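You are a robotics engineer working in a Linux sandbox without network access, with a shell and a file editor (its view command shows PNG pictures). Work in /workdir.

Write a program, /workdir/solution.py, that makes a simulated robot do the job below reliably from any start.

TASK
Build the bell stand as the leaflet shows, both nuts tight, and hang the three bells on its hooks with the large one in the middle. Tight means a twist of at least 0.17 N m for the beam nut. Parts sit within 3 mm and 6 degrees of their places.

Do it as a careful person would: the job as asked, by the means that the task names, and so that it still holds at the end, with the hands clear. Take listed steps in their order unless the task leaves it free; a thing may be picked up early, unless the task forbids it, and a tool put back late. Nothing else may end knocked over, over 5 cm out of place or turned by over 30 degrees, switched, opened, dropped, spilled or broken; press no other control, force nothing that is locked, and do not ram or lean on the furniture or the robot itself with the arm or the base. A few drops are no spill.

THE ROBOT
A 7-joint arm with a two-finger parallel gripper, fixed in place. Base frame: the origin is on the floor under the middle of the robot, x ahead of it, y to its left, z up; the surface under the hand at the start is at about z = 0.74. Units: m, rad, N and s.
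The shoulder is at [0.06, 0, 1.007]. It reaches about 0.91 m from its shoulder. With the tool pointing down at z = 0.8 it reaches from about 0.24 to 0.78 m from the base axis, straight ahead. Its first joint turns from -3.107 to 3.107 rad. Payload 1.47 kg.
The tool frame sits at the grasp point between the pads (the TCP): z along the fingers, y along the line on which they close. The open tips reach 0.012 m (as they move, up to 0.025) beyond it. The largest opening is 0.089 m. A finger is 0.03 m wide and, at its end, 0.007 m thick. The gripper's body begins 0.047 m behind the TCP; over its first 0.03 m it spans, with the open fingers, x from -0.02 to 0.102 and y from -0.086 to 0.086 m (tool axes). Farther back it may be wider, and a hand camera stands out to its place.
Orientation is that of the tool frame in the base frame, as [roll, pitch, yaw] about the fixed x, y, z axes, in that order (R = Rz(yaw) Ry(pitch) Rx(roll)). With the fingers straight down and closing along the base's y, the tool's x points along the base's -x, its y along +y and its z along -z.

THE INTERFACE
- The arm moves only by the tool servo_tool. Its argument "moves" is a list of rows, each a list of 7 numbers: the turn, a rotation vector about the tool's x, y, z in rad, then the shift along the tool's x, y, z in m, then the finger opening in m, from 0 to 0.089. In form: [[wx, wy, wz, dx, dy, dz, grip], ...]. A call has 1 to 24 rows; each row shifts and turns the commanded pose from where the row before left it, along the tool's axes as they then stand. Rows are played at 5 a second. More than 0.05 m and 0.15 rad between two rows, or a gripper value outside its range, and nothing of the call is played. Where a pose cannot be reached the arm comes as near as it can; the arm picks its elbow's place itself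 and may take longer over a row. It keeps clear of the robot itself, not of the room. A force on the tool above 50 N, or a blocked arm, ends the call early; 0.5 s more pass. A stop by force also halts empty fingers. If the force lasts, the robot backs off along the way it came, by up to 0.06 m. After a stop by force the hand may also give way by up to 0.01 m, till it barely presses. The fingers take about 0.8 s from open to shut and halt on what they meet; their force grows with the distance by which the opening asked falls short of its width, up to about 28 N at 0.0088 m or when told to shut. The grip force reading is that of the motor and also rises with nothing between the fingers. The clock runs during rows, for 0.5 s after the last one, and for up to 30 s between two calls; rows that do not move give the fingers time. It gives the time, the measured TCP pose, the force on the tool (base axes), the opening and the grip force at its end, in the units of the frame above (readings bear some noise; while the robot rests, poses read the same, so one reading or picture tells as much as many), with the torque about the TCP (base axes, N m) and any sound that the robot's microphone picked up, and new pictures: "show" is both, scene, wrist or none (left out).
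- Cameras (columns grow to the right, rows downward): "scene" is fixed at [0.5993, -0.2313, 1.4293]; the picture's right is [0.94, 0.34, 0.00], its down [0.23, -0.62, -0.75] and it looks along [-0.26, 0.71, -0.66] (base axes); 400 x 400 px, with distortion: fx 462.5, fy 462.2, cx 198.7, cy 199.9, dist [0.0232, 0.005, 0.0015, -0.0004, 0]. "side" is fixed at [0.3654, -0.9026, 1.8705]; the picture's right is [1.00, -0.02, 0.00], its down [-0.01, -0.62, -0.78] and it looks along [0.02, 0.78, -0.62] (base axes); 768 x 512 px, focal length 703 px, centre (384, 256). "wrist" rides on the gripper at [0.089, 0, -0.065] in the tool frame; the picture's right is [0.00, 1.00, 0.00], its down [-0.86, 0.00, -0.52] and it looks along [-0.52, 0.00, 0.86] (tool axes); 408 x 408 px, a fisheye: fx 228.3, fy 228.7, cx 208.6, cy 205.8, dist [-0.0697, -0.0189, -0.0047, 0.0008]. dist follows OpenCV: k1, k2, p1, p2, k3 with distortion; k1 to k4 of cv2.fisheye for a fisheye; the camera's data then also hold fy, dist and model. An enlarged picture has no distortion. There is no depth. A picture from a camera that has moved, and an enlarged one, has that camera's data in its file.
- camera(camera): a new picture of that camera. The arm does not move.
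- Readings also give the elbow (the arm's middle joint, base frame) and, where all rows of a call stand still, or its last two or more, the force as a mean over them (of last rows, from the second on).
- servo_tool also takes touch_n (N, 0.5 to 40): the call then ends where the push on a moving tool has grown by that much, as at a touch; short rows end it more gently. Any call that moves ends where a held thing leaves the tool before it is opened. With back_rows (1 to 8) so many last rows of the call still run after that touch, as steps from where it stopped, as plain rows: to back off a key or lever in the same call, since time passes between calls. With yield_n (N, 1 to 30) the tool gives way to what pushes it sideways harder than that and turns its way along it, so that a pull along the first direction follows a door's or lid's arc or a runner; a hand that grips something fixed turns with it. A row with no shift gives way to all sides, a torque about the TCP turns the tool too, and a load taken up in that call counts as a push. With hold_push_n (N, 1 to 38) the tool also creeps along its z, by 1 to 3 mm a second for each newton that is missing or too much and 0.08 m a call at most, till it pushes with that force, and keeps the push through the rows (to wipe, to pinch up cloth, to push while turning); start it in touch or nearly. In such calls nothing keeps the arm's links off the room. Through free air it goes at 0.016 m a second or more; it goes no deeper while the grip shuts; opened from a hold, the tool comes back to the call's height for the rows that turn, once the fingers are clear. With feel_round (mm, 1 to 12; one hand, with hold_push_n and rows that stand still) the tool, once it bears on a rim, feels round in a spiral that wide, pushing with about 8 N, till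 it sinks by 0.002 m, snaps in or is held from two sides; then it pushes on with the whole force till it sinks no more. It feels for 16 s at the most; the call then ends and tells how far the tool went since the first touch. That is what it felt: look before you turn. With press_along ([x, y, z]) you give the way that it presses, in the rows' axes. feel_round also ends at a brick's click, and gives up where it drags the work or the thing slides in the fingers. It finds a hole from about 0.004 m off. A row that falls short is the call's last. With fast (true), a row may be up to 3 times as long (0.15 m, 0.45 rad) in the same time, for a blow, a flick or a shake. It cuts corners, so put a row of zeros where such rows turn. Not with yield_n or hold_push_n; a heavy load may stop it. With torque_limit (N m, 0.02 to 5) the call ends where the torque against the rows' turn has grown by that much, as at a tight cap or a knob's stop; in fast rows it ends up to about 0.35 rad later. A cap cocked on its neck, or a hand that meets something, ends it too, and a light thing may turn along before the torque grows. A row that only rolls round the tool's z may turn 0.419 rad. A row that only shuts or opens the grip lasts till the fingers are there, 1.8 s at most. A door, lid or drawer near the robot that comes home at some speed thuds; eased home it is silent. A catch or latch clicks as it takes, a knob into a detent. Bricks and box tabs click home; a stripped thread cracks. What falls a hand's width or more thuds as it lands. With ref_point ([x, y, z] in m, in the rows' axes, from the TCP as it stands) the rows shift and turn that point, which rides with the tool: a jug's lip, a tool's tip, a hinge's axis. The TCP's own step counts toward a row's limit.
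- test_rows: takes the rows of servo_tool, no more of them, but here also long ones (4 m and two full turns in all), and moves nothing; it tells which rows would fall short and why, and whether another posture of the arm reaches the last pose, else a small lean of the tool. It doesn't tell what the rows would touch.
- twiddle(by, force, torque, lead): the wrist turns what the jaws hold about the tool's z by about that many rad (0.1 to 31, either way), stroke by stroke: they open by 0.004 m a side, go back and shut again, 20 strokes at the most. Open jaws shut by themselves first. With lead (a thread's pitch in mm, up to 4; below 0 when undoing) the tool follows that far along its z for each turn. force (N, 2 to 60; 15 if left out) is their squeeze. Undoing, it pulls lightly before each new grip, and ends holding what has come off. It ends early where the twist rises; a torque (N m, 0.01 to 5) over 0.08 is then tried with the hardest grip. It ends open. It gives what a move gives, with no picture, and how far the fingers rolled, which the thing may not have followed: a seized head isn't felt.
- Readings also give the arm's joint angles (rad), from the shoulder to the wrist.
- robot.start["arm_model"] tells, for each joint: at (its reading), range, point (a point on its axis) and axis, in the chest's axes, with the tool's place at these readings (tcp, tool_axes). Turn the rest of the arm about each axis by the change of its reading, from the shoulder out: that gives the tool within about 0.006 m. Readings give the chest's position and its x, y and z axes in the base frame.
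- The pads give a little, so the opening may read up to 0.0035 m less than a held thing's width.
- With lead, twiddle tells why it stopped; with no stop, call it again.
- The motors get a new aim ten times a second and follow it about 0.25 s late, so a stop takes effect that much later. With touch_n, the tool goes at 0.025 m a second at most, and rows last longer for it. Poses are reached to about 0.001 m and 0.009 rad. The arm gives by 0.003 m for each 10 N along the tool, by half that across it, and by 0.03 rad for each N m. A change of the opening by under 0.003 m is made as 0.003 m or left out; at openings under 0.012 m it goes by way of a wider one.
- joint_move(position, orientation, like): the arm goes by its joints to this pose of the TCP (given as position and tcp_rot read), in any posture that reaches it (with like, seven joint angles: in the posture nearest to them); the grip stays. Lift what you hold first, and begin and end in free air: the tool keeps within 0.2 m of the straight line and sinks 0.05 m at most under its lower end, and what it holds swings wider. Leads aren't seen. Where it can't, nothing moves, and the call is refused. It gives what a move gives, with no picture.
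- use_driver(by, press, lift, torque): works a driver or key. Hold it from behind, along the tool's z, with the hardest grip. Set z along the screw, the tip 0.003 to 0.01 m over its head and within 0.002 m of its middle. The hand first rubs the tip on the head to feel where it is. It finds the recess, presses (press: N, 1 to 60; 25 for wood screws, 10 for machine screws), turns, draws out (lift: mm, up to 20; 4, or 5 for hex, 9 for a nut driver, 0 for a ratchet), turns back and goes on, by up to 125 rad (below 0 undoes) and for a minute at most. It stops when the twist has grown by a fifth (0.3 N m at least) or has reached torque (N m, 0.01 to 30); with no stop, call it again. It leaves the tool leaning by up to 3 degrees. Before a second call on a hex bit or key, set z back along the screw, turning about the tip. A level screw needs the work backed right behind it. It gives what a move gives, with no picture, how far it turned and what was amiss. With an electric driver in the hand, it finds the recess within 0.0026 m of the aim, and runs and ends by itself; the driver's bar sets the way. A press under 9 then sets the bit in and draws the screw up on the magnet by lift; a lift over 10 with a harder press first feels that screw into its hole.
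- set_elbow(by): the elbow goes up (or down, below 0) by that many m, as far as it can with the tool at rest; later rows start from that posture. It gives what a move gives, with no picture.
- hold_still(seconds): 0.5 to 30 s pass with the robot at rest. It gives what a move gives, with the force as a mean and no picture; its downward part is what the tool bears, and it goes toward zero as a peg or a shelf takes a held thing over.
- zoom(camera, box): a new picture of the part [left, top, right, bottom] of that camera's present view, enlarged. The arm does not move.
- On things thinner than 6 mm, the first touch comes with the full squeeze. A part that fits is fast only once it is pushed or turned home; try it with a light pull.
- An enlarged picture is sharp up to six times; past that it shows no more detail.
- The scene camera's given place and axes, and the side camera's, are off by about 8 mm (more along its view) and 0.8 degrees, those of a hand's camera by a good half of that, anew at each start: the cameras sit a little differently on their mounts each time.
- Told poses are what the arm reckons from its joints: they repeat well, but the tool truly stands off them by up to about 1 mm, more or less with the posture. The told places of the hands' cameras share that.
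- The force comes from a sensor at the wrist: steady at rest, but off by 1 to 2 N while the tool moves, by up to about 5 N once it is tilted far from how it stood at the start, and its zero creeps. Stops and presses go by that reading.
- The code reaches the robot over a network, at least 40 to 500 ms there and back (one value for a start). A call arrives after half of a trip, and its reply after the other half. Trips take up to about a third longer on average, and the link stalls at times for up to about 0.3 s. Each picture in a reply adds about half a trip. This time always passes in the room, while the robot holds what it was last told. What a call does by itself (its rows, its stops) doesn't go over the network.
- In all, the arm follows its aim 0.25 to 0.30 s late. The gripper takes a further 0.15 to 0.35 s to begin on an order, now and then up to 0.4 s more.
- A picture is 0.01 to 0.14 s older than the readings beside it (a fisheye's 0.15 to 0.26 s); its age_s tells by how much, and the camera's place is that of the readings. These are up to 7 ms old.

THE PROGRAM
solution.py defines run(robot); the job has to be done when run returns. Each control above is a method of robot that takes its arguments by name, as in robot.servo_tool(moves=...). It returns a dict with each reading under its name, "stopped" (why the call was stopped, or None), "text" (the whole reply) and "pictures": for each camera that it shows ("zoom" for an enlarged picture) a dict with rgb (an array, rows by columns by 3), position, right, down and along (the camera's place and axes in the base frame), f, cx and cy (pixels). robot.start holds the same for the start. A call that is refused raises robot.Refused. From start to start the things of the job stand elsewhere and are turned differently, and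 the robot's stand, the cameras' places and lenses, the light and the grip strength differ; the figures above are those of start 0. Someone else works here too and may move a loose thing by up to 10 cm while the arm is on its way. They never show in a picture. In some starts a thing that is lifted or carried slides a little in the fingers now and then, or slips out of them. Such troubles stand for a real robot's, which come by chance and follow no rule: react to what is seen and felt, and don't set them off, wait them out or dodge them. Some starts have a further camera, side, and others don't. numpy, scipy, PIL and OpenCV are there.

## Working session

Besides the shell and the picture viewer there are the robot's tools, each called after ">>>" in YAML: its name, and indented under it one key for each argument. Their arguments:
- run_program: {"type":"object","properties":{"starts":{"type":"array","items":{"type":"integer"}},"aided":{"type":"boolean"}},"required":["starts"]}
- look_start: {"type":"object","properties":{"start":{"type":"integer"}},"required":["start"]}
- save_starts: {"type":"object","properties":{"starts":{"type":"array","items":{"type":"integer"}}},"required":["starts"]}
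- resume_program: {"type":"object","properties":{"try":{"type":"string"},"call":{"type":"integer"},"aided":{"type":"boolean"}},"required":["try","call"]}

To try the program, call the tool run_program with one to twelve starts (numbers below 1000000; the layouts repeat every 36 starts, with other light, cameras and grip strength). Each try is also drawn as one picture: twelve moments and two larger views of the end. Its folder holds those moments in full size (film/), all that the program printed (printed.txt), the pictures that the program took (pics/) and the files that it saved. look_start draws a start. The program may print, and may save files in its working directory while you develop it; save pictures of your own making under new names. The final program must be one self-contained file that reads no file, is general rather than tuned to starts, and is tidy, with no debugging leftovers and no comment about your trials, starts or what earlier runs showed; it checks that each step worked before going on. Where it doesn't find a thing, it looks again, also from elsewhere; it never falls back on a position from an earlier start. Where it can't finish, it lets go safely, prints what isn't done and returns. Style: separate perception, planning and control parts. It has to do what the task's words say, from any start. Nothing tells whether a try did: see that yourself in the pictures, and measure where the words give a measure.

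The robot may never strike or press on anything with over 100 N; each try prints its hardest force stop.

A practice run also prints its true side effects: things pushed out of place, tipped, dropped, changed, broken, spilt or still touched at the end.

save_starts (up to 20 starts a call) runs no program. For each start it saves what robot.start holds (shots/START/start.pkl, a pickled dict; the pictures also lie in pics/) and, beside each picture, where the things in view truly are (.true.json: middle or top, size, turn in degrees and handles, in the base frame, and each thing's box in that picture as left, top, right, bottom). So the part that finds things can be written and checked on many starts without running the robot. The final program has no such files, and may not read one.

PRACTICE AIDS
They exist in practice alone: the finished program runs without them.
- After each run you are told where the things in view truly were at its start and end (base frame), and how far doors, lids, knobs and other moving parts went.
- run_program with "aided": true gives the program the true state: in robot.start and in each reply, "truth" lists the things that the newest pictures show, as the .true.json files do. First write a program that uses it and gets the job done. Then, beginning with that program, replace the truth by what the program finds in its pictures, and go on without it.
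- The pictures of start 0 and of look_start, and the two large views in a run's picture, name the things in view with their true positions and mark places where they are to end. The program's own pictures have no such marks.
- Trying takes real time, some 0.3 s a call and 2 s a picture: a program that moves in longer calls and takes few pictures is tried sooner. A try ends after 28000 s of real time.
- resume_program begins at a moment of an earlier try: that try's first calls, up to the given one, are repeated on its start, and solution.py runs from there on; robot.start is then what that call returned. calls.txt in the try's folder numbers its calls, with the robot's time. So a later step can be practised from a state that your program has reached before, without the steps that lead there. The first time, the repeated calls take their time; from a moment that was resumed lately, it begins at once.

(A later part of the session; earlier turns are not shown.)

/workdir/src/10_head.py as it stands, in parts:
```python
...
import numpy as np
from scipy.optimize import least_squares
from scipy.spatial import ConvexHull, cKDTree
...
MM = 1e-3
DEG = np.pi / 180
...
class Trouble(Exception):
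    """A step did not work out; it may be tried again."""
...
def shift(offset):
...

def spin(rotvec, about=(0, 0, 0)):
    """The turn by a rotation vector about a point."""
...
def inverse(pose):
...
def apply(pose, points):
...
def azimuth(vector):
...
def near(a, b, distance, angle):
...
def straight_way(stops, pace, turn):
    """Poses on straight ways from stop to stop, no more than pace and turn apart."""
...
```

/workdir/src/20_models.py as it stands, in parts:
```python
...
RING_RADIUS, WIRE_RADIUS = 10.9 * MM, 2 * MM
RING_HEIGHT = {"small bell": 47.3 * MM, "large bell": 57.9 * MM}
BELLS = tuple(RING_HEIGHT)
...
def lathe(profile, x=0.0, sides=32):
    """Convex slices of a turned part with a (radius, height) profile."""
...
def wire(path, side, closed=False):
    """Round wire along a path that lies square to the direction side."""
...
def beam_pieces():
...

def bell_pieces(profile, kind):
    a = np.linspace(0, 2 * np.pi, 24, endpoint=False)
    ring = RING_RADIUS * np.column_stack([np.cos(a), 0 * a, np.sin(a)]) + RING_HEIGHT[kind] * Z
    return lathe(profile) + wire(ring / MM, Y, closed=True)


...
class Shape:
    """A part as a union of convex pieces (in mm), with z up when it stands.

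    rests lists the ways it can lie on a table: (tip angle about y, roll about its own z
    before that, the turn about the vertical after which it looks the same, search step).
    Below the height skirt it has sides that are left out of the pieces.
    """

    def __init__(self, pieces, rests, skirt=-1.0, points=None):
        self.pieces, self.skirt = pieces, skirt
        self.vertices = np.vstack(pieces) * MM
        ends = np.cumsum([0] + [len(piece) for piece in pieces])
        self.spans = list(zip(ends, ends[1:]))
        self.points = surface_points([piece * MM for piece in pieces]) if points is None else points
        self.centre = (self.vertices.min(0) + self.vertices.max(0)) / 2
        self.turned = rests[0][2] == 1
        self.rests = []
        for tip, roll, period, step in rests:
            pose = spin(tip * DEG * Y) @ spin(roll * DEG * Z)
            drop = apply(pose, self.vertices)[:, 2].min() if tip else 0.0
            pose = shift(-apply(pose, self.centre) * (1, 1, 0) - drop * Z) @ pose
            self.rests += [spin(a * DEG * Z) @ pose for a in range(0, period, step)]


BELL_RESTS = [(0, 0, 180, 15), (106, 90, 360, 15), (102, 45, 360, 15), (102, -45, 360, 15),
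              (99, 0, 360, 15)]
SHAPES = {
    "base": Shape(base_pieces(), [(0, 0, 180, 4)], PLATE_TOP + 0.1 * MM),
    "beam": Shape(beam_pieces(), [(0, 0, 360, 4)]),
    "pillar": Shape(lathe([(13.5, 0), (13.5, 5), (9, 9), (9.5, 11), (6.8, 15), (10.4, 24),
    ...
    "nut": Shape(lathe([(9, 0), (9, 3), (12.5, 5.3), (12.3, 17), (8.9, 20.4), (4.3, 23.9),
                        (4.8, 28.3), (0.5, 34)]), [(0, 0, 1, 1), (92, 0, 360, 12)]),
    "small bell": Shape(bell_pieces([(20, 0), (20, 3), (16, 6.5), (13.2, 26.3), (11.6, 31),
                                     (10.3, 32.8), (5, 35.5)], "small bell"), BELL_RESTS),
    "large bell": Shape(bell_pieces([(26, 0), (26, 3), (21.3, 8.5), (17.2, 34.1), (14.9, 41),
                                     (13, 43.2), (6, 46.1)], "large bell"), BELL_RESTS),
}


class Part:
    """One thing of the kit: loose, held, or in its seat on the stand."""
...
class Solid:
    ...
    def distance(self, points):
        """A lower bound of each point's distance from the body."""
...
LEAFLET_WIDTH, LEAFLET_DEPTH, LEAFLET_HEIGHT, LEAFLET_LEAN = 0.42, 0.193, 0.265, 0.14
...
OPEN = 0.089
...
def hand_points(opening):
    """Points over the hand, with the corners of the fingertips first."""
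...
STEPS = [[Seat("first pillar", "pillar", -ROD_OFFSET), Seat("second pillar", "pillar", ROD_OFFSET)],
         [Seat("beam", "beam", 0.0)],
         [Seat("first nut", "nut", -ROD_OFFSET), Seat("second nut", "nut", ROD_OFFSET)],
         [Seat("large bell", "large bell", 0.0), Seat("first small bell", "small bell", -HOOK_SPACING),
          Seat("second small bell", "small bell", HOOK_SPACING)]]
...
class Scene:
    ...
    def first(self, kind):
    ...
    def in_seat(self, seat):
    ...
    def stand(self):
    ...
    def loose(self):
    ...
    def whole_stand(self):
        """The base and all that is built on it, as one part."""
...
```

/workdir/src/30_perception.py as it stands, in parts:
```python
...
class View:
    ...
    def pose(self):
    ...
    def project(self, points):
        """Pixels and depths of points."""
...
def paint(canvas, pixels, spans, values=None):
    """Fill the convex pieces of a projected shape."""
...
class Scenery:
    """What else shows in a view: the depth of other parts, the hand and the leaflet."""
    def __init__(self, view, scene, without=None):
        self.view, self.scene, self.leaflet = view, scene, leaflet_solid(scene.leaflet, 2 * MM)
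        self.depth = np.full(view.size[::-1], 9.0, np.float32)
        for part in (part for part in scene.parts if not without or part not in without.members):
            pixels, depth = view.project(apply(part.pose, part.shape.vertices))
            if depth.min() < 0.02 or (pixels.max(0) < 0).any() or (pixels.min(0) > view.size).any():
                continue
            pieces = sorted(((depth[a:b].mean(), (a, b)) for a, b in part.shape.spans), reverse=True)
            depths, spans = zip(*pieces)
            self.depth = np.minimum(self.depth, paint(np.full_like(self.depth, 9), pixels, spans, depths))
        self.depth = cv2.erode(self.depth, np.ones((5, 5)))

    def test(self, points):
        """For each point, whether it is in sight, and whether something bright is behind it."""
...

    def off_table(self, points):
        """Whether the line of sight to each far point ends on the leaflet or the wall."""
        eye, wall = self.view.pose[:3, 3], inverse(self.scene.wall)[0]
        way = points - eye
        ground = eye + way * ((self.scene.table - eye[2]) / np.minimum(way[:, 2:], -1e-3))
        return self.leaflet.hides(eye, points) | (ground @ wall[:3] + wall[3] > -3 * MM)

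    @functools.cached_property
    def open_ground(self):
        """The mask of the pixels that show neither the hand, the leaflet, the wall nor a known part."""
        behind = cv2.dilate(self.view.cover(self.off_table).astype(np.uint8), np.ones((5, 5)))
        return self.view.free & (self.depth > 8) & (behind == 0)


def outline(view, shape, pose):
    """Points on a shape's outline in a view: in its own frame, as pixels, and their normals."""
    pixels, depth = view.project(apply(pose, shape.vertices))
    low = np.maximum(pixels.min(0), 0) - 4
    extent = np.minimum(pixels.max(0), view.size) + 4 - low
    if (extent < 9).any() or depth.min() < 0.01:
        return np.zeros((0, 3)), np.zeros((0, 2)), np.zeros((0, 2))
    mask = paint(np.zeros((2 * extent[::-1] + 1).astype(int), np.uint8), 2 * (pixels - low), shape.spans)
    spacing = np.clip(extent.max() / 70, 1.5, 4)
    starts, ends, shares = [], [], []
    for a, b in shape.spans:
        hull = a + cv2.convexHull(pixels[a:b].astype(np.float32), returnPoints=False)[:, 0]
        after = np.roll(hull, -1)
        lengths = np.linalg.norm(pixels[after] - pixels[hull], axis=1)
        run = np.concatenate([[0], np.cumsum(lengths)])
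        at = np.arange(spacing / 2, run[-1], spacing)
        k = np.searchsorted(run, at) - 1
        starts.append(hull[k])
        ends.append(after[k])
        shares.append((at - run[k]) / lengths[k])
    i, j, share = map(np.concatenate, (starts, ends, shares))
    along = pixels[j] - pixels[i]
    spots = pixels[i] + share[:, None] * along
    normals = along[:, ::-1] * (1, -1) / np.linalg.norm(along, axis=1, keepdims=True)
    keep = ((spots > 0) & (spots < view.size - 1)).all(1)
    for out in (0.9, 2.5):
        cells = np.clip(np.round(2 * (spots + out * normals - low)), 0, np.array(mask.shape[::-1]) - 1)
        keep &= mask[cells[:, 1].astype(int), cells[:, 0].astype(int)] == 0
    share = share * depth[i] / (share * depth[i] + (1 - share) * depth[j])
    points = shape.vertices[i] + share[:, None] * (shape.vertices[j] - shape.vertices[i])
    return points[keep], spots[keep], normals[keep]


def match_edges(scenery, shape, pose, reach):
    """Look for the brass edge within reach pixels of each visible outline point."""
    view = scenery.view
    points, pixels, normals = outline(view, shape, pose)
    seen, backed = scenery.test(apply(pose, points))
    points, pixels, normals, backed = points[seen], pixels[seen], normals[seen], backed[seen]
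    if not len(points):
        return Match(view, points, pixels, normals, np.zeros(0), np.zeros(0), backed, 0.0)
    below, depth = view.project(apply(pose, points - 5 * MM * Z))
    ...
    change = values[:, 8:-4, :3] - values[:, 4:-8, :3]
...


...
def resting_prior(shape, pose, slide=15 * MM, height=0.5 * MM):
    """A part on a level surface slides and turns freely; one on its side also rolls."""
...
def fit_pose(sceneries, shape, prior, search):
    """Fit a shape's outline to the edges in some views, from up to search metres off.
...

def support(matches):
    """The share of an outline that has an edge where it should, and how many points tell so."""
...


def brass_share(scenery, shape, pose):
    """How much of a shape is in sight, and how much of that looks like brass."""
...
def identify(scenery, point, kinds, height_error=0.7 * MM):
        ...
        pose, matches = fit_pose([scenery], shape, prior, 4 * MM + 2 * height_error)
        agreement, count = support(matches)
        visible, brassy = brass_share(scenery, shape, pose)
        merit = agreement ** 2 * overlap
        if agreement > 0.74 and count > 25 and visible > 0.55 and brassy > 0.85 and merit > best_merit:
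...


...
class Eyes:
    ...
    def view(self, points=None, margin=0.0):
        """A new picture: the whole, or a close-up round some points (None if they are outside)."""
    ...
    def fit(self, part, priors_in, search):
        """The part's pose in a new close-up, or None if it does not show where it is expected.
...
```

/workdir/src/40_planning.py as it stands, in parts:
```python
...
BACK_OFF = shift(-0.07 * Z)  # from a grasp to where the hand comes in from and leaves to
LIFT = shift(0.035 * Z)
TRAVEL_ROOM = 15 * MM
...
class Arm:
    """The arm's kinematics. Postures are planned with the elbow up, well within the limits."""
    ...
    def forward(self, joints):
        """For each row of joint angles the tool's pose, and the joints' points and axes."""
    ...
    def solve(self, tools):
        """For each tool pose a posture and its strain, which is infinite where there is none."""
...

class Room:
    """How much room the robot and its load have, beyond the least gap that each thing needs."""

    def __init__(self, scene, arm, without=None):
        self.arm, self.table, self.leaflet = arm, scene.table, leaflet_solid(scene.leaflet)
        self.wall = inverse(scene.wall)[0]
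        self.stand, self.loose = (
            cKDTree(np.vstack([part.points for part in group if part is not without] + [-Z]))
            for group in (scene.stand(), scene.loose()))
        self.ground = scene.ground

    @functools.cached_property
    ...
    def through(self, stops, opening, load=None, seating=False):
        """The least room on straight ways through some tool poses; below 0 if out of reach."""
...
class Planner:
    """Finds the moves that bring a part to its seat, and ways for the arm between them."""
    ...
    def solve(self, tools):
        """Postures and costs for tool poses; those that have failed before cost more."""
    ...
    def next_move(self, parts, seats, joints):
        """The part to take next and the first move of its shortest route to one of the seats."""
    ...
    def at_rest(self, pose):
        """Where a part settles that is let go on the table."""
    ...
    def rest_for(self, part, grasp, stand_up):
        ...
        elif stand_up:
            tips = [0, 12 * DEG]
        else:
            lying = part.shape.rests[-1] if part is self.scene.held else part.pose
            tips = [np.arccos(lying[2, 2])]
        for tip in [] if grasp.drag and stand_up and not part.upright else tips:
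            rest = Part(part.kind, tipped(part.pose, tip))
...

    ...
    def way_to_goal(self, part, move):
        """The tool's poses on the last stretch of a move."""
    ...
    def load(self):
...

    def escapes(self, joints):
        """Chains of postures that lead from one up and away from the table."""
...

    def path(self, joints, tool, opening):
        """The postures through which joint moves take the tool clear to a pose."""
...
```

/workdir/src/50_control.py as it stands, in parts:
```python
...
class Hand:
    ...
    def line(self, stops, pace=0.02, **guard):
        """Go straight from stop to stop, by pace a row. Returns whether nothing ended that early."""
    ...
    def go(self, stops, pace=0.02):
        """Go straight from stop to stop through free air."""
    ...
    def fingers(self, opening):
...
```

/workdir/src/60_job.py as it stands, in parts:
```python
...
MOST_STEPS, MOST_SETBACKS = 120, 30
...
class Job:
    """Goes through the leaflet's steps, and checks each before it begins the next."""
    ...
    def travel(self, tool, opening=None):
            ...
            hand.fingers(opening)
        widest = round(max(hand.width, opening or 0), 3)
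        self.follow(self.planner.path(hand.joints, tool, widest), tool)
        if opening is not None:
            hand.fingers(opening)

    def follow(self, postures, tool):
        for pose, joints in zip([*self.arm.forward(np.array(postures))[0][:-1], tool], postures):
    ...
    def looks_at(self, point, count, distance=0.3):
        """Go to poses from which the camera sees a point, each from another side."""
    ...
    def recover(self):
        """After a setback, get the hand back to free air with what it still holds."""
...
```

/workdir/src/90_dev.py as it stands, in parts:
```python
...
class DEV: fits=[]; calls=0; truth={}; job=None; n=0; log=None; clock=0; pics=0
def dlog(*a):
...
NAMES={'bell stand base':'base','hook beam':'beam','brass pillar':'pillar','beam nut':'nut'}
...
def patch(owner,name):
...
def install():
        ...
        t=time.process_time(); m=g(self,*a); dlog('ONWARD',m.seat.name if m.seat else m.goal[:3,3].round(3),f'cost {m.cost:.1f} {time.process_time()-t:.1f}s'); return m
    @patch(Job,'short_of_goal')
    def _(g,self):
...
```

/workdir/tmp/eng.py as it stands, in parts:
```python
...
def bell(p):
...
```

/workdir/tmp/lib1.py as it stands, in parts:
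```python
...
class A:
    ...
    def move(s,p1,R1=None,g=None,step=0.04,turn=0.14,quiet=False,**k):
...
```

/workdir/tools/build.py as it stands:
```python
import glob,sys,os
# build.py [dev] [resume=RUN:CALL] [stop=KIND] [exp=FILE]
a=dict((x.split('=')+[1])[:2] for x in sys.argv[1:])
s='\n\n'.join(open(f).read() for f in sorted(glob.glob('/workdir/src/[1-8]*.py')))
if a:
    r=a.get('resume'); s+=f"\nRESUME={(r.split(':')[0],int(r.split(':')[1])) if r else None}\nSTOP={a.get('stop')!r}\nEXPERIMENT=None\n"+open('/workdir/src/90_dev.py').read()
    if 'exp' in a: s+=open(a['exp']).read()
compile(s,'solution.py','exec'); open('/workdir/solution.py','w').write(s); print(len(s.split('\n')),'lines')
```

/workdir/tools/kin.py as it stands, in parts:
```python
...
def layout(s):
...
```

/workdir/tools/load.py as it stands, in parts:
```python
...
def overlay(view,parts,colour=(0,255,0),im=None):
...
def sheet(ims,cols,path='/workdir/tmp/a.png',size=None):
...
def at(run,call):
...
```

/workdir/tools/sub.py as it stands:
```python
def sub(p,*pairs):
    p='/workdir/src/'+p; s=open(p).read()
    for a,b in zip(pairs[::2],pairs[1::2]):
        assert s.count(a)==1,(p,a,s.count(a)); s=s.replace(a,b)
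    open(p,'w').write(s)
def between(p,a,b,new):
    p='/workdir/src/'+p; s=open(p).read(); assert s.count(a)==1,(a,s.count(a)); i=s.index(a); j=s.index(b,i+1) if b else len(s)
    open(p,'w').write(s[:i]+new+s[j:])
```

```bash
cd /workdir && cp -r src tmp/src_ctx3 && python3 - <<'E'
exec(open('tools/sub.py').read())
sub('20_models.py',
'''def bell_pieces(profile, kind):
    a = np.linspace(0, 2 * np.pi, 24, endpoint=False)
    ring = RING_RADIUS * np.column_stack([np.cos(a), 0 * a, np.sin(a)]) + RING_HEIGHT[kind] * Z
    return lathe(profile) + wire(ring / MM, Y, closed=True)
''','''def bell(profile, kind):
    a = np.linspace(0, 2 * np.pi, 24, endpoint=False)
    ring = RING_RADIUS * np.column_stack([np.cos(a), 0 * a, np.sin(a)]) + RING_HEIGHT[kind] * Z
    rests = [(0, 0, 180, 15), (106, 90, 360, 15), (105, 45, 360, 15), (105, -45, 360, 15),
             (100, 0, 360, 15)]
    return Shape(lathe(profile), rests, ring=wire(ring / MM, Y, closed=True))
''',
'''    Below the height skirt it has sides that are left out of the pieces.
    """

    def __init__(self, pieces, rests, skirt=-1.0, points=None):
        self.pieces, self.skirt = pieces, skirt
        self.vertices = np.vstack(pieces) * MM
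        ends = np.cumsum([0] + [len(piece) for piece in pieces])
        self.spans = list(zip(ends, ends[1:]))
''','''    Below the height skirt it has sides that are left out of the pieces. The pieces of a ring
    also show in front of the others.
    """

    def __init__(self, body, rests, skirt=-1.0, points=None, ring=()):
        pieces = self.pieces = [*body, *ring]
        self.vertices, self.skirt = np.vstack(pieces) * MM, skirt
        ends = np.cumsum([0] + [len(piece) for piece in pieces])
        self.spans, self.ring_start = list(zip(ends, ends[1:])), ends[len(body)]
        self.has_ring, self.lying_tip = bool(ring), rests[:2][-1][0] * DEG
''',
'''BELL_RESTS = [(0, 0, 180, 15), (106, 90, 360, 15), (102, 45, 360, 15), (102, -45, 360, 15),
              (99, 0, 360, 15)]
''','',
'''Shape(beam_pieces(), [(0, 0, 360, 4)])''','''Shape(beam_pieces(), [(0, 0, 360, 4), (90, -90, 360, 5), (138, 90, 360, 5)])''',
'''                        (4.8, 28.3), (0.5, 34)]), [(0, 0, 1, 1), (92, 0, 360, 12)]),
    "small bell": Shape(bell_pieces([(20, 0), (20, 3), (16, 6.5), (13.2, 26.3), (11.6, 31),
                                     (10.3, 32.8), (5, 35.5)], "small bell"), BELL_RESTS),
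    "large bell": Shape(bell_pieces([(26, 0), (26, 3), (21.3, 8.5), (17.2, 34.1), (14.9, 41),
                                     (13, 43.2), (6, 46.1)], "large bell"), BELL_RESTS),
''','''                        (4.8, 28.3), (0.5, 34)]),
                 [(0, 0, 1, 1), (92, 0, 360, 12), (123, 0, 360, 12), (57, 0, 360, 15)]),
    "small bell": bell([(20, 0), (20, 3), (16, 6.5), (13.2, 26.3), (11.6, 31), (10.3, 32.8),
                        (5, 35.5)], "small bell"),
    "large bell": bell([(26, 0), (26, 3), (21.3, 8.5), (17.2, 34.1), (14.9, 41), (13, 43.2),
                        (6, 46.1)], "large bell"),
''')
between('30_perception.py','def outline(view, shape, pose):','    starts, ends, shares = [], [], []','''def outline(view, shape, pose):
    """Points on a shape's outline in a view.

    Returns them in its own frame and as pixels, their normals, and which lie over its own body.
    """
    pixels, depth = view.project(apply(pose, shape.vertices))
    low = np.maximum(pixels.min(0), 0) - 4
    extent = np.minimum(pixels.max(0), view.size) + 4 - low
    spans = [(a, b) for a, b in shape.spans if depth[a:b].min() > 0.01]
    if (extent < 9).any() or not spans:
        return np.zeros((0, 3)), np.zeros((0, 2)), np.zeros((0, 2)), np.zeros(0, bool)
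    mask = paint(np.zeros((2 * extent[::-1] + 1).astype(int), np.uint8), 2 * (pixels - low), spans,
                 [1 + (a >= shape.ring_start) for a, _ in spans])
    spacing = np.clip(extent.max() / 70, 1.5, 4)
''')
sub('30_perception.py',
'''    for a, b in shape.spans:
        hull = a + cv2''','''    for a, b in spans:
        hull = a + cv2''',
'''    for out in (0.9, 2.5):
        cells = np.clip(np.round(2 * (spots + out * normals - low)), 0, np.array(mask.shape[::-1]) - 1)
        keep &= mask[cells[:, 1].astype(int), cells[:, 0].astype(int)] == 0
''','''    in_front = (i >= shape.ring_start) & (depth[i] < view.project(apply(pose, shape.centre))[1] - 8 * MM)
    for out in (0.9, 2.5):
        cells = np.clip(np.round(2 * (spots + out * normals - low)), 0, np.array(mask.shape[::-1]) - 1)
        beyond = mask[cells[:, 1].astype(int), cells[:, 0].astype(int)]
        keep &= beyond <= in_front
''',
'''    return points[keep], spots[keep], normals[keep]
''','''    return points[keep], spots[keep], normals[keep], beyond[keep] > 0
''',
'''    points, pixels, normals = outline(view, shape, pose)
    seen, backed = scenery.test(apply(pose, points))
    points, pixels, normals, backed = points[seen], pixels[seen], normals[seen], backed[seen]
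''','''    points, pixels, normals, inner = outline(view, shape, pose)
    seen, backed = scenery.test(apply(pose, points))
    points, pixels, normals, backed = (a[seen] for a in (points, pixels, normals, backed | inner))
''',
'''            if depth.min() < 0.02 or (pixels.max(0) < 0).any() or (pixels.min(0) > view.size).any():
                continue
            pieces = sorted(((depth[a:b].mean(), (a, b)) for a, b in part.shape.spans), reverse=True)
            depths, spans = zip(*pieces)
''','''            pieces = [(depth[a:b].mean(), (a, b)) for a, b in part.shape.spans if depth[a:b].min() > 0.01]
            if not pieces or (pixels.max(0) < 0).any() or (pixels.min(0) > view.size).any():
                continue
            depths, spans = zip(*sorted(pieces, reverse=True))
''')
E
export OPENBLAS_NUM_THREADS=1; cat > tmp/t1.py <<'E'
exec(open('/workdir/tools/load.py').read())
ims=[]
for run,call in [('019_start4',295),('019_start4',358),('019_start4',41)]:
    start,s,sc,v=at(run,call); p=sc.first('large bell') or Part('large bell',shift([.5076,-.0456,sc.table])); sy=Scenery(v,sc,p); out=[]
    for a in range(0,180,15):
        t=time.time(); pose,m=fit_pose([sy],p.shape,resting_prior(p.shape,p.pose@spin(a*DEG*Z)),3*MM); inner=m[0].backed
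        out.append((round(support(m)[0],2),round(np.degrees(azimuth(pose[:3,0]))%180),round(((np.abs(m[0].offsets)<m[0].tolerance)&(m[0].weights>.08))[inner].mean(),2) if inner.any() else 0,inner.sum(),pose))
    print([tuple(map(float,o[:4])) for o in out],time.time()-t,[t['yaw'] for t in v.truth if 'large' in t['name']])
    ims.append(overlay(v,[Part(p.kind,max(out,key=lambda o:o[0])[4])]))
start,s,sc,v=at('019_start5',357); w=sc.whole_stand(); pose,m=fit_pose([Scenery(v,sc,w)],w.shape,resting_prior(w.shape,w.pose),3*MM); print(support(m)); ims.append(overlay(v,[w]))
sheet(ims,4,size=320)
E
python3 tmp/t1.py
```

```text
[(0.81, 14.0, 0.56, 149.0), (0.8, 25.0, 0.54, 155.0), (0.78, 43.0, 0.59, 156.0), (0.76, 61.0, 0.41, 135.0), (0.77, 70.0, 0.47, 114.0), (0.77, 92.0, 0.49, 96.0), (0.75, 105.0, 0.39, 98.0), (0.79, 118.0, 0.38, 92.0), (0.81, 136.0, 0.5, 92.0), (0.98, 162.0, 0.99, 140.0), (0.98, 162.0, 0.99, 141.0), (0.99, 162.0, 0.99, 140.0)] 0.037618160247802734 [-18.0]
[(0.81, 10.0, 0.36, 138.0), (0.82, 23.0, 0.4, 150.0), (0.8, 33.0, 0.39, 164.0), (0.8, 54.0, 0.26, 138.0), (0.81, 72.0, 0.2, 91.0), (1.0, 101.0, 0.98, 93.0), (1.0, 101.0, 0.98, 93.0), (1.0, 101.0, 0.98, 95.0), (0.83, 127.0, 0.48, 90.0), (0.83, 145.0, 0.42, 129.0), (0.82, 166.0, 0.42, 147.0), (0.81, 179.0, 0.45, 159.0)] 0.03963875770568848 [-78.0]
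[(0.93, 1.0, 0.48, 205.0), (0.94, 15.0, 0.38, 144.0), (0.94, 26.0, 0.36, 135.0), (0.94, 47.0, 0.37, 134.0), (0.94, 61.0, 0.4, 133.0), (0.93, 75.0, 0.3, 131.0), (0.94, 89.0, 0.39, 132.0), (0.93, 103.0, 0.33, 136.0), (0.93, 115.0, 0.32, 136.0), (0.94, 136.0, 0.43, 134.0), (1.0, 161.0, 0.96, 136.0), (1.0, 161.0, 0.97, 137.0)] 0.0363774299621582 [-18.0]
(np.float64(0.9774436090225563), np.float64(266.0))
```

View /workdir/tmp/a.png

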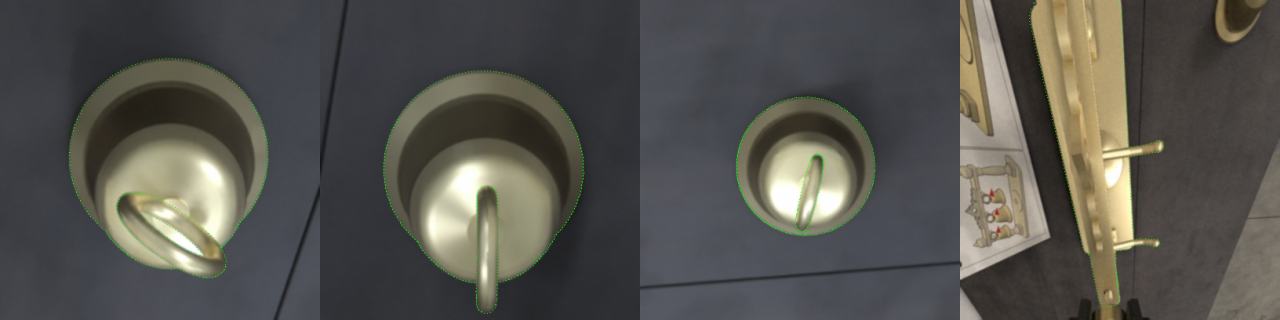

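```bash
cd /workdir && python3 - <<'E'
exec(open('tools/sub.py').read())
sub('10_head.py','from scipy.optimize import','from scipy.ndimage import maximum_filter1d\nfrom scipy.optimize import')
sub('30_perception.py',
'''def support(matches):''','''def fit_ring(sceneries, shape, prior):
    """Fit a bell that is nearly at its prior's pose, but may be turned any way about its axis."""
    fits = [fit_pose(sceneries, shape, prior._replace(pose=prior.pose @ spin(turn * DEG * Z)), 3 * MM)
            for turn in range(0, 180, 20)]
    return max(fits, key=lambda fit: support(fit[1])[0])


def support(matches):''',
'''        agreement, count = support(matches)
        visible, brassy = brass_share(scenery, shape, pose)
''','''        if shape.has_ring and support(matches)[0] > 0.55:
            pose, matches = fit_ring([scenery], shape, resting_prior(shape, pose))
        agreement, count = support(matches)
        visible, brassy = brass_share(scenery, shape, pose)
''')
sub('40_planning.py',
'LIFT = shift(0.035 * Z)','LIFT = shift(0.02 * Z)',
'''    @functools.cached_property
    def free_map(self):
        cells = np.stack(np.meshgrid(*[np.arange(-220, 221)] * 2, indexing="ij"), -1)
        points = np.dstack([cells * 5 * MM, np.full(cells.shape[:2], self.table)])
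        free = (self.ground.distance(points) < 0.02) & (self.leaflet.distance(points) > 0.02)
        taken = np.round(np.vstack([self.stand.data, self.loose.data])[:, :2] / (5 * MM))
        free[tuple(taken.astype(int).clip(-220, 220).T + 220)] = False
        return cv2.distanceTransform(free.astype(np.uint8), cv2.DIST_L2, 5) * 5 * MM

    def free_round(self, points):
        """How far the bare table reaches round each point."""
        cells = np.round(points[..., :2] / (5 * MM)).astype(int).clip(-220, 220) + 220
        return self.free_map[cells[..., 0], cells[..., 1]]
''','''    @functools.cached_property
    def heights(self):
        """A map of how high things stand over the table."""
        local = apply(inverse(self.leaflet_pose), MAP)
        under = (np.abs(local[..., 1]) < LEAFLET_WIDTH / 2) & (local[..., 0] < LEAFLET_DEPTH)
        heights = under * np.clip(local[..., 0] / LEAFLET_LEAN, 0, 1) * LEAFLET_HEIGHT
        points = np.vstack([self.stand.data, self.loose.data])
        np.maximum.at(heights, map_cells(points), points[:, 2] - self.table)
        return np.where(MAP @ self.wall[:3] + self.wall[3] > 0, 1.0, heights)

    @functools.cached_property
    def inland(self):
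        """A map of how far the table is known to reach round each point."""
        return 0.02 - self.ground.distance(MAP + self.table * Z)

    @functools.cached_property
    def free_map(self):
        free = (self.inland > 0) & (self.heights < 1 * MM)
        return cv2.distanceTransform(free.astype(np.uint8), cv2.DIST_L2, 5) * MAP_CELL

    def free_round(self, points):
        """How far the bare table reaches round each point."""
        return self.free_map[map_cells(points)]
''',
'''        self.wall = inverse(scene.wall)[0]
        self.stand, self.loose = (
            cKDTree(np.vstack([part.points for part in group if part is not without] + [-Z]))
            for group in (scene.stand(), scene.loose()))
        self.ground = scene.ground
''','''        self.leaflet_pose, self.wall, self.ground = scene.leaflet, inverse(scene.wall)[0], scene.ground
        self.stand, self.loose = (
            cKDTree(np.vstack([part.points for part in group if part is not without] + [-Z]))
            for group in (scene.stand(), scene.loose()))
''',
'''class Room:
''','''MAP_CELL, MAP_HALF = 5 * MM, 220
MAP = np.moveaxis(np.mgrid[-MAP_HALF:MAP_HALF + 1, -MAP_HALF:MAP_HALF + 1, :1][..., 0], 0, -1) * MAP_CELL


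def map_cells(points):
    """The indices of points in a map of the table."""
    cells = np.round(points[..., :2] / MAP_CELL).astype(int).clip(-MAP_HALF, MAP_HALF) + MAP_HALF
    return cells[..., 0], cells[..., 1]


class Room:
''',
'''            tips = [0, 12 * DEG]
        else:
            lying = part.shape.rests[-1] if part is self.scene.held else part.pose
            tips = [np.arccos(lying[2, 2])]
''','''            tips = [0, 12 * DEG] + [24 * DEG] * (part.kind in BELLS)
        else:
            tips = [part.shape.lying_tip]
''',
'''    def escapes(self, joints):''','''    def low_way(self, start, goal, opening):
        """Tool poses that carry the load low over the table and well inside its edge, or None.

        The hand has made its turn before the last third of the way, where it may have to rise.
        """
        scene, room, load = self.scene, Room(self.scene, self.arm), self.load()
        (first, last), strains = self.arm.solve([start, goal])
        if not np.isfinite(strains).all():
            return None
        shares = np.linspace(0, 1, 40)
        tools = self.arm.forward(first + np.outer(np.minimum(1.5 * shares, 1), last - first))[0]
        centre = apply(scene.grip, scene.held.shape.centre)
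        tools[:, :3, 3] = -tools[:, :3, :3] @ centre
        cloud = np.array([apply(tool, np.vstack([load, hand_points(opening)])) for tool in tools])
        foot = cloud[:, :len(load), 2].min(1)
        wrists = tools[:, :3, 3] - 0.22 * tools[:, :3, 2] - self.arm.shoulder
        relief = cv2.dilate(room.heights, cv2.getStructuringElement(cv2.MORPH_ELLIPSE, (7, 7)))
        a, b = apply(start, centre), apply(goal, centre)

        def course(vias):
            route = np.column_stack([np.interp(3 * shares, range(4), [a[k], *vias[:, k], b[k]])
                                     for k in range(3)])
            needs = (relief[map_cells(cloud + route[:, None])] - cloud[..., 2]).max(1)
            route[:, 2] = scene.table + 12 * MM + maximum_filter1d(needs, 3)
            return np.vstack([a, route, b])

        def risk(vias):
            route = course(vias)
            steps, route = np.linalg.norm(np.diff(route, axis=0), axis=1) + 1 * MM, route[1:-1]
            fall = route[:, 2] + foot - scene.table
            edge = np.clip(1 - room.inland[map_cells(route)] / 0.1, 0, None)
            beyond = np.abs(np.linalg.norm(route + wrists, axis=1) - 0.49) - 0.19
            return (steps[1:] + steps[:-1]) @ (1 + fall / 0.02 * (1 + 2 * edge) + 200 * beyond.clip(0))

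        random, vias, options = np.random.default_rng(0), np.linspace(a, b, 4)[1:3], []
        for spread in (0.0, 0.12, 0.06, 0.03):
            tries = vias + spread * random.normal(size=(100 if spread else 1, 2, 3))
            vias = min([vias, *tries], key=risk)
            options.insert(0, vias)
        for vias in options:
            stops = [start]
            for point, tool in zip(course(vias)[1:-1], tools):
                if not near(stops[-1], shift(point) @ tool, 12 * MM, 0.07):
                    stops.append(shift(point) @ tool)
            if room.through(stops + [goal], opening, load) > -1 * MM:
                return stops[1:] + [goal]
        return None

    def escapes(self, joints):''')
sub('60_job.py',
'''        widest = round(max(hand.width, opening or 0), 3)
        self.follow(self.planner.path(hand.joints, tool, widest), tool)
''','''        widest = round(max(hand.width, opening or 0), 3)
        if self.scene.held and (stops := self.planner.low_way(hand.aim, tool, widest)):
            hand.go(stops)
        else:
            self.follow(self.planner.path(hand.joints, tool, widest), tool)
''')
sub('90_dev.py','''    @patch(Job,'short_of_goal')''','''    @patch(Planner,'low_way')
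    def _(g,self,a,*k):
        t=time.process_time(); r=g(self,a,*k); sc=self.scene
        dlog('LOW',r and [round((Part(sc.held.kind,x@sc.grip).points[:,2].min()-sc.table)*100) for x in r],f'{time.process_time()-t:.1f}s'); return r
    @patch(Job,'short_of_goal')''')
E
cat > tools/kin2.py <<'E'
exec(open('/workdir/tools/kin.py').read().split("def dry(")[0])
def dry(st,sc,draw=None):
    arm=Arm(st); pl=Planner(sc,arm); q=arm.home.copy(); out=[]; T=time.time(); tot=np.zeros(2)
    for step in STEPS:
        while True:
            seats=[x for x in step if not sc.in_seat(x)]
            if not seats: break
            parts=[p for p in sc.loose() if p.kind in {x.kind for x in seats}]
            try:
                part,mv=pl.next_move(parts,seats,q); tool=part.pose@inverse(mv.grasp.grip)
                pl.path(q,tool@BACK_OFF,mv.grasp.opening); stops=pl.way_to_goal(part,mv); info=''
                if not mv.grasp.drag:
                    sc.held,sc.grip=part,mv.grasp.grip
                    w=pl.low_way(LIFT@tool,stops[0],round(mv.grasp.width,3))
                    if w is None: pl.path(arm.solve([LIFT@tool])[0][0],stops[0],round(mv.grasp.width,3)); info='NOLOW'
                    else:
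                        ps=[Part(part.kind,x@sc.grip) for x in straight_way([LIFT@tool]+w,0.005,1)]; h=np.array([p.points[:,2].min()-sc.table for p in ps]); c=np.array([p.centre for p in ps]); ds=np.linalg.norm(np.diff(c,axis=0),axis=1)
                        info=f'{ds.sum()*100:.0f}/{ds[h[1:]>.04].sum()*100:.0f}'; tot+=(ds.sum(),ds[h[1:]>.04].sum())
                    sc.held=None
            except Trouble as e:
                out.append(f'!!!FAIL {seats[0].kind} {e}'); return out,time.time()-T
            out.append(f"{part.kind[:2]}{'D' if mv.grasp.drag else ''}{'' if mv.seat else 'T'}:{info}")
            part.pose=mv.goal if mv.seat else pl.at_rest(mv.goal); part.seat=mv.seat; q=arm.solve([stops[-1]@BACK_OFF])[0][0]
            if len(out)>20: return out+['!!!LOOP'],0
    return out+[str(tot.round(2))],time.time()-T
for s in map(int,sys.argv[1:]):
    st,sc=layout(s); o,t=dry(st,sc); print(s,' '.join(o),round(t),flush=True)
E
export OPENBLAS_NUM_THREADS=1; (python3 tools/kin2.py 0 2 4 6 8 > tmp/k1.txt 2>&1 & python3 tools/kin2.py 1 3 5 7 11 > tmp/k2.txt 2>&1; wait; cat tmp/k1.txt tmp/k2.txt)
```

```text
0 pi:36/17 pi:31/16 be:57/15 nuT:16/0 nu:40/24 nuT:3/0 nuT:5/0 nu:26/18 sm:24/5 la:24/4 sm:27/5 [2.88 1.04] 6
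2 pi:28/16 pi:58/16 be:54/18 nuT:13/0 nu:27/18 nuT:2/0 nuT:5/0 nu:44/31 la:30/18 sm:13/7 sm:9/5 [2.83 1.29] 7
4 pi:45/16 pi:35/17 be:45/26 nuT:20/0 nu:52/35 nuT:7/0 nuT:5/0 nu:27/18 sm:12/10 la:32/16 sm:15/7 [2.94 1.46] 7
6 pi:33/16 pi:19/16 be:45/24 nuT:NOLOW nu:43/27 nuT:12/0 nu:25/18 sm:36/17 la:27/16 sm:12/7 [2.53 1.41] 6
8 pi:25/16 pi:68/17 be:52/23 nuT:4/0 nu:27/18 nuT:12/0 nu:32/22 la:29/7 sm:27/15 sm:26/9 [3.02 1.27] 6
1 pi:40/16 pi:70/25 be:47/29 nuT:17/0 nu:48/38 nuT:35/0 nu:32/30 sm:46/37 la:75/45 sm:37/14 [4.46 2.35] 7
3 pi:29/16 pi:37/16 be:42/16 nuT:11/0 nu:55/19 nuT:20/0 nu:29/18 la:21/4 sm:50/5 sm:48/5 [3.42 0.99] 5
5 pi:43/16 pi:23/16 be:54/23 nuT:15/2 nu:51/21 nuT:9/0 nuT:22/0 nu:23/17 sm:28/13 la:30/17 sm:22/6 [3.21 1.3 ] 7
7 pi:25/16 pi:27/16 be:41/17 nuT:5/0 nu:41/39 nuT:29/17 nuT:3/0 nu:23/21 sm:46/5 la:53/4 sm:41/16 [3.32 1.51] 9
11 pi:33/16 pi:45/16 beDT: be:42/16 nuT:3/0 nuT:NOLOW nu:31/25 nuDT: nuT:5/0 nu:32/21 la:55/37 sm:51/14 sm:58/34 [3.55 1.8 ] 8
```

```bash
cd /workdir && mkdir -p exp && cat > exp/drops.py <<'E'
# practice: open the fingers on purpose somewhere on the high part of a carry, to exercise the recovery
DROP_P=float(os.environ.get('DROP_P',0.6)); DROP_KINDS=('pillar','beam','nut','small bell','large bell'); SKIP_TIGHT=True; SHOOT=True
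def EXPERIMENT(job):
    global MOST_SETBACKS; MOST_SETBACKS=25
    rng=np.random.default_rng(int(abs(job.hand.pose[:3,3]).sum()*1e4)+DROP_SEED); sc=job.scene; hand=job.hand; done={}
    if SKIP_TIGHT:
        @patch(Job,'tighten')
        def _(g,self,nut): nut.tight=True
    fails=[]
    @patch(Job,'come_to')
    def _(g,self,seats):
        try: r=g(self,seats); fails.clear(); return r
        except Trouble as e:
            fails.append(1)
            if len(fails)>1: print('GIVE UP',e); raise SystemExit
            raise
    @patch(Job,'travel')
    def _(g,self,tool,opening=None):
        p=sc.held
        if p and self.move.seat and p.kind in DROP_KINDS and done.get(p.kind,0)<2 and rng.random()<DROP_P and (w:=self.planner.low_way(hand.aim,tool,round(hand.width,3))):
            w=list(straight_way([hand.aim]+w,0.02,0.12))[1:]+[tool]; hs=[Part(p.kind,x@sc.grip).points[:,2].min()-sc.table for x in w]
            high=[k for k,h in enumerate(hs) if h>.05]
            if not high: return g(self,tool,opening)
            k=max(rng.choice(high)-2,1); done[p.kind]=done.get(p.kind,0)+1
            hand.go(w[:k]); hand.opening=min(hand.width+.025,OPEN); hand.line(w[k:k+3]); hand.call('hold_still',seconds=3.0); hand.fingers(0.0)
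            b=sc.first('base').pose; at=apply(inverse(b),Part(p.kind,hand.pose@sc.grip).centre); p.pose=hand.pose@sc.grip
            if not hand.empty: return g(self,tool,opening)
            self.recover(); known=[q.centre for q in sc.parts if q.kind==p.kind]; t=None
            for _ in self.looks_at(apply(b,at*(1,1,0)),3,.35):
                self.eyes.view(); t=next((t for t in DEV.last if NAMES.get(t['name'],t['name'])==p.kind and all(np.linalg.norm(c-t['centre'])>.012 for c in known)),None)
                if t: break
            end=t and apply(inverse(b),np.array(t['centre']))
            print(f"[{DEV.calls}] {p.kind} from {(at*1e3).round().astype(int).tolist()} to",t and ((end*1e3).round().astype(int).tolist(),t['tilt']))
            if t and SHOOT and t['centre'][2]>.7 and abs(end[0])<.18 and abs(end[1])<.10:
                for _ in self.looks_at(np.array(t['centre']),4,.25):
                    self.eyes.view(); self.eyes.view(np.array([t['centre']]),.09 if p.kind in('pillar','beam') else .06); dlog('SHOT',p.kind,t['centre'],t['tilt'])
            raise Trouble('x')
        return g(self,tool,opening)
    import builtins; globals()['print']=lambda *a: None if a[0].startswith('Setback: x') else builtins.print(*a)
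    Job.run(job)
DROP_SEED=0
E
python3 tools/build.py dev exp=exp/drops.py
```

```text
2294 lines
```

>>> run_program:
  starts: [6,7,8,9,10,12]
  aided: true

```text
start 6: the program ran to its end; ended at 329 s after 220 calls; force stops 0; side effects: none; picture: runs/020_start6/film.png
truly, at the start (base frame, m): bell stand base middle [0.33, 0.466, 0.813], turned -38.0 degrees; hook beam middle [0.034, 0.668, 0.762], turned -11.0 degrees; brass pillar middle [0.238, 0.604, 0.792], turned 78.0 degrees; brass pillar middle [0.179, 0.449, 0.792], turned 149.0 degrees; small bell middle [0.253, 0.359, 0.77], turned 130.0 degrees; large bell middle [0.476, 0.303, 0.775], turned 88.0 degrees; small bell middle [0.427, 0.226, 0.77], turned 127.0 degrees; beam nut middle [0.079, 0.499, 0.752], turned -89.0 degrees; beam nut middle [0.189, 0.707, 0.752], turned -91.0 degrees; bell stand leaflet middle [0.495, 0.548, 0.873], turned -45.0 degrees
truly, at the end (base frame, m): bell stand base middle [0.33, 0.466, 0.813], turned -38.0 degrees; hook beam middle [0.034, 0.668, 0.762], turned -11.0 degrees; brass pillar middle [0.394, 0.445, 0.804], turned -90.0 degrees; brass pillar middle [0.286, 0.356, 0.752], turned -42.0 degrees; small bell middle [0.253, 0.359, 0.77], turned 130.0 degrees; large bell middle [0.476, 0.303, 0.775], turned 88.0 degrees; small bell middle [0.427, 0.226, 0.77], turned 127.0 degrees; beam nut middle [0.079, 0.499, 0.752], turned -89.0 degrees; beam nut middle [0.189, 0.707, 0.752], turned -91.0 degrees; bell stand leaflet middle [0.495, 0.548, 0.873], turned -45.0 degrees
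truly, parts that move: light switch rocker turns from -7 (shut) to 7 (open) degrees: 7 at the start, 7 to 7 on the way, 7 at the end
[75] pillar from [-46, 32, 113] to ([-32, 114, 13], 92)
[103] pillar from [-67, -23, 190] to ([-63, -23, 64], 0)
Setback: no way was found to move the pillar.
GIVE UP no way was found to move the pillar

start 7: the program ran to its end; ended at 239 s after 153 calls; force stops 0; side effects: none; picture: runs/020_start7/film.png
truly, at the start (base frame, m): bell stand base middle [0.479, 0.321, 0.813], turned 84.0 degrees; hook beam middle [0.659, 0.458, 0.762], turned -110.0 degrees; brass pillar middle [0.346, 0.461, 0.792], turned -157.0 degrees; brass pillar middle [0.345, 0.272, 0.792], turned -76.0 degrees; small bell middle [0.484, -0.057, 0.77], turned -126.0 degrees; large bell middle [0.403, -0.116, 0.775], turned 35.0 degrees; small bell middle [0.448, 0.026, 0.77], turned -126.0 degrees; beam nut middle [0.345, 0.393, 0.752], turned 11.0 degrees; beam nut middle [0.44, 0.541, 0.752], turned -155.0 degrees
truly, at the end (base frame, m): bell stand base middle [0.479, 0.321, 0.813], turned 84.0 degrees; hook beam middle [0.659, 0.458, 0.762], turned -110.0 degrees; brass pillar middle [0.557, 0.288, 0.752], turned -15.0 degrees; brass pillar middle [0.49, 0.415, 0.816], turned 84.0 degrees; small bell middle [0.484, -0.057, 0.77], turned -126.0 degrees; large bell middle [0.403, -0.116, 0.775], turned 35.0 degrees; small bell middle [0.448, 0.026, 0.77], turned -126.0 degrees; beam nut middle [0.345, 0.393, 0.752], turned 11.0 degrees; beam nut middle [0.44, 0.541, 0.752], turned -155.0 degrees; bell stand leaflet middle [0.667, 0.104, 0.873], turned -91.0 degrees
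[74] pillar from [-95, -1, 210] to ([-90, 76, 18], 99)
[120] pillar from [-94, 0, 211] to ([-25, -80, 12], 92)
Setback: no way was found to move the pillar.
GIVE UP no way was found to move the pillar

start 8: the program ran to its end; ended at 521 s after 316 calls; force stops 1, the hardest at 50 N; side effects: bs nut0 is still touched; picture: runs/020_start8/film.png
truly, at the start (base frame, m): bell stand base middle [0.482, 0.473, 0.813], turned -38.0 degrees; hook beam middle [0.128, 0.64, 0.762], turned -42.0 degrees; brass pillar middle [0.363, 0.663, 0.792], turned -154.0 degrees; brass pillar middle [0.151, 0.795, 0.792], turned -44.0 degrees; small bell middle [0.49, 0.32, 0.77], turned -54.0 degrees; large bell middle [0.544, 0.258, 0.775], turned 66.0 degrees; small bell middle [0.497, 0.184, 0.77], turned -106.0 degrees; beam nut middle [0.411, 0.417, 0.752], turned -165.0 degrees; beam nut middle [0.243, 0.536, 0.752], turned -158.0 degrees; bell stand leaflet middle [0.632, 0.568, 0.873], turned -44.0 degrees
truly, at the end (base frame, m): bell stand base middle [0.482, 0.473, 0.813], turned -40.0 degrees; hook beam middle [0.472, 0.462, 0.89], turned -40.0 degrees; brass pillar middle [0.408, 0.534, 0.816], turned 36.0 degrees; brass pillar middle [0.555, 0.412, 0.816], turned -9.0 degrees; small bell middle [0.49, 0.32, 0.77], turned -54.0 degrees; large bell middle [0.544, 0.258, 0.775], turned 66.0 degrees; small bell middle [0.497, 0.184, 0.77], turned -106.0 degrees; beam nut middle [-0.017, 0.16, 0.062], turned -96.0 degrees; beam nut middle [0.331, 0.507, 0.751], turned -44.0 degrees
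[79] pillar from [131, -8, 194] to ([201, 42, 12], 92)
Setback: the pillar did not go onto its rod.
[269] nut from [142, 11, 168] to ([137, 72, 11], 123)
Setback: no place was found for the nut.
Setback: no place was found for the nut.
Setback: no place was found for the nut.
Setback: no place was found for the nut.
Setback: no place was found for the nut.
Setback: no place was found for the nut.
Setback: no place was found for the nut.
Setback: no place was found for the nut.
Setback: no place was found for the nut.
Setback: no place was found for the nut.
Setback: no place was found for the nut.
Setback: no place was found for the nut.
Setback: no place was found for the nut.
Setback: no place was found for the nut.
Setback: no place was found for the nut.
Setback: no place was found for the nut.
Setback: no place was found for the nut.
Setback: no place was found for the nut.
Setback: no place was found for the nut.
Setback: no place was found for the nut.
Setback: no place was found for the nut.
Setback: no place was found for the nut.
Setback: no place was found for the nut.
Not done: the first nut, the second nut, the large bell, the first small bell, the second small bell.

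start 9: the program ran to its end; ended at 211 s after 127 calls; force stops 0; side effects: none; picture: runs/020_start9/film.png
truly, at the start (base frame, m): bell stand base middle [0.434, 0.06, 0.813], turned 39.0 degrees; hook beam middle [0.628, 0.447, 0.762], turned 143.0 degrees; brass pillar middle [0.38, 0.425, 0.792], turned 66.0 degrees; brass pillar middle [0.507, 0.304, 0.792], turned -38.0 degrees; small bell middle [0.493, -0.176, 0.77], turned -38.0 degrees; large bell middle [0.512, -0.102, 0.775], turned -5.0 degrees; small bell middle [0.369, -0.22, 0.77], turned 32.0 degrees; beam nut middle [0.387, 0.336, 0.752], turned 28.0 degrees; beam nut middle [0.493, 0.238, 0.752], turned -21.0 degrees; bell stand leaflet middle [0.683, 0.034, 0.873], turned -89.0 degrees
truly, at the end (base frame, m): bell stand base middle [0.434, 0.06, 0.813], turned 39.0 degrees; hook beam middle [0.628, 0.447, 0.762], turned 143.0 degrees; brass pillar middle [0.508, 0.119, 0.816], turned -135.0 degrees; brass pillar middle [0.573, 0.096, 0.752], turned -8.0 degrees; small bell middle [0.493, -0.176, 0.77], turned -38.0 degrees; large bell middle [0.512, -0.102, 0.775], turned -5.0 degrees; small bell middle [0.369, -0.22, 0.77], turned 32.0 degrees; beam nut middle [0.387, 0.336, 0.752], turned 28.0 degrees; beam nut middle [0.493, 0.238, 0.752], turned -21.0 degrees; bell stand leaflet middle [0.685, 0.034, 0.873], turned -89.0 degrees
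truly, parts that move: light switch rocker turns from -7 (shut) to 7 (open) degrees: 7 at the start, 7 to 7 on the way, 7 at the end
[93] pillar from [132, 13, 186] to ([131, -59, 13], 92)
Setback: no way was found to move the pillar.
GIVE UP no way was found to move the pillar

start 10: the program ran to its end; ended at 399 s after 307 calls; force stops 0; side effects: none; picture: runs/020_start10/film.png
truly, at the start (base frame, m): bell stand base middle [0.399, 0.16, 0.813], turned -6.0 degrees; hook beam middle [0.633, 0.383, 0.762], turned 116.0 degrees; brass pillar middle [0.489, 0.332, 0.792], turned -170.0 degrees; brass pillar middle [0.404, 0.359, 0.792], turned -40.0 degrees; small bell middle [0.421, 0.011, 0.77], turned -132.0 degrees; large bell middle [0.349, -0.29, 0.775], turned -162.0 degrees; small bell middle [0.5, 0.003, 0.77], turned 35.0 degrees; beam nut middle [0.289, -0.097, 0.752], turned -158.0 degrees; beam nut middle [0.497, 0.392, 0.752], turned 91.0 degrees; bell stand leaflet middle [0.646, 0.001, 0.873], turned -89.0 degrees
truly, at the end (base frame, m): bell stand base middle [0.399, 0.16, 0.813], turned -6.0 degrees; hook beam middle [0.633, 0.383, 0.762], turned 116.0 degrees; brass pillar middle [0.304, 0.17, 0.816], turned -13.0 degrees; brass pillar middle [0.464, 0.181, 0.804], turned -96.0 degrees; small bell middle [0.421, 0.011, 0.77], turned -132.0 degrees; large bell middle [0.349, -0.29, 0.775], turned -162.0 degrees; small bell middle [0.5, 0.003, 0.77], turned 35.0 degrees; beam nut middle [0.289, -0.097, 0.752], turned -158.0 degrees; beam nut middle [0.497, 0.392, 0.752], turned 91.0 degrees; bell stand leaflet middle [0.646, 0.001, 0.873], turned -89.0 degrees
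truly, parts that move: light switch rocker turns from -7 (shut) to 7 (open) degrees: 7 at the start, 7 to 7 on the way, 7 at the end
Setback: the arm stopped: stopped in row 18: the held thing left the tool; the commanded pose is now the measured one.
[112] pillar from [-65, -24, 134] to ([-63, -28, 65], 0)
Setback: no pillar was found.
GIVE UP no pillar was found

start 12: the program ran to its end; ended at 350 s after 250 calls; force stops 0; side effects: none; picture: runs/020_start12/film.png
truly, at the start (base frame, m): bell stand base middle [0.507, 0.186, 0.813], turned 166.0 degrees; hook beam middle [0.666, 0.586, 0.762], turned -122.0 degrees; brass pillar middle [0.434, 0.574, 0.792], turned 125.0 degrees; brass pillar middle [0.376, 0.338, 0.792], turned 159.0 degrees; small bell middle [0.507, 0.042, 0.77], turned 57.0 degrees; large bell middle [0.465, -0.07, 0.775], turned -128.0 degrees; small bell middle [0.581, -0.063, 0.77], turned -15.0 degrees; beam nut middle [0.601, 0.296, 0.752], turned -107.0 degrees; beam nut middle [0.398, 0.442, 0.752], turned -64.0 degrees; bell stand leaflet middle [0.744, 0.11, 0.873], turned -90.0 degrees
truly, at the end (base frame, m): bell stand base middle [0.507, 0.186, 0.813], turned 166.0 degrees; hook beam middle [0.666, 0.586, 0.762], turned -122.0 degrees; brass pillar middle [0.434, 0.574, 0.792], turned 125.0 degrees; brass pillar middle [0.463, 0.232, 0.804], turned -18.0 degrees; small bell middle [0.507, 0.042, 0.77], turned 57.0 degrees; large bell middle [0.465, -0.07, 0.775], turned -128.0 degrees; small bell middle [0.581, -0.063, 0.77], turned -15.0 degrees; beam nut middle [0.601, 0.296, 0.752], turned -107.0 degrees; beam nut middle [0.398, 0.442, 0.752], turned -64.0 degrees; bell stand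 leaflet middle [0.744, 0.11, 0.873], turned -90.0 degrees
Setback: the arm stopped: stopped in row 5: the held thing left the tool; the commanded pose is now the measured one.
Setback: the hand did not get to a pillar.
GIVE UP the hand did not get to a pillar
```

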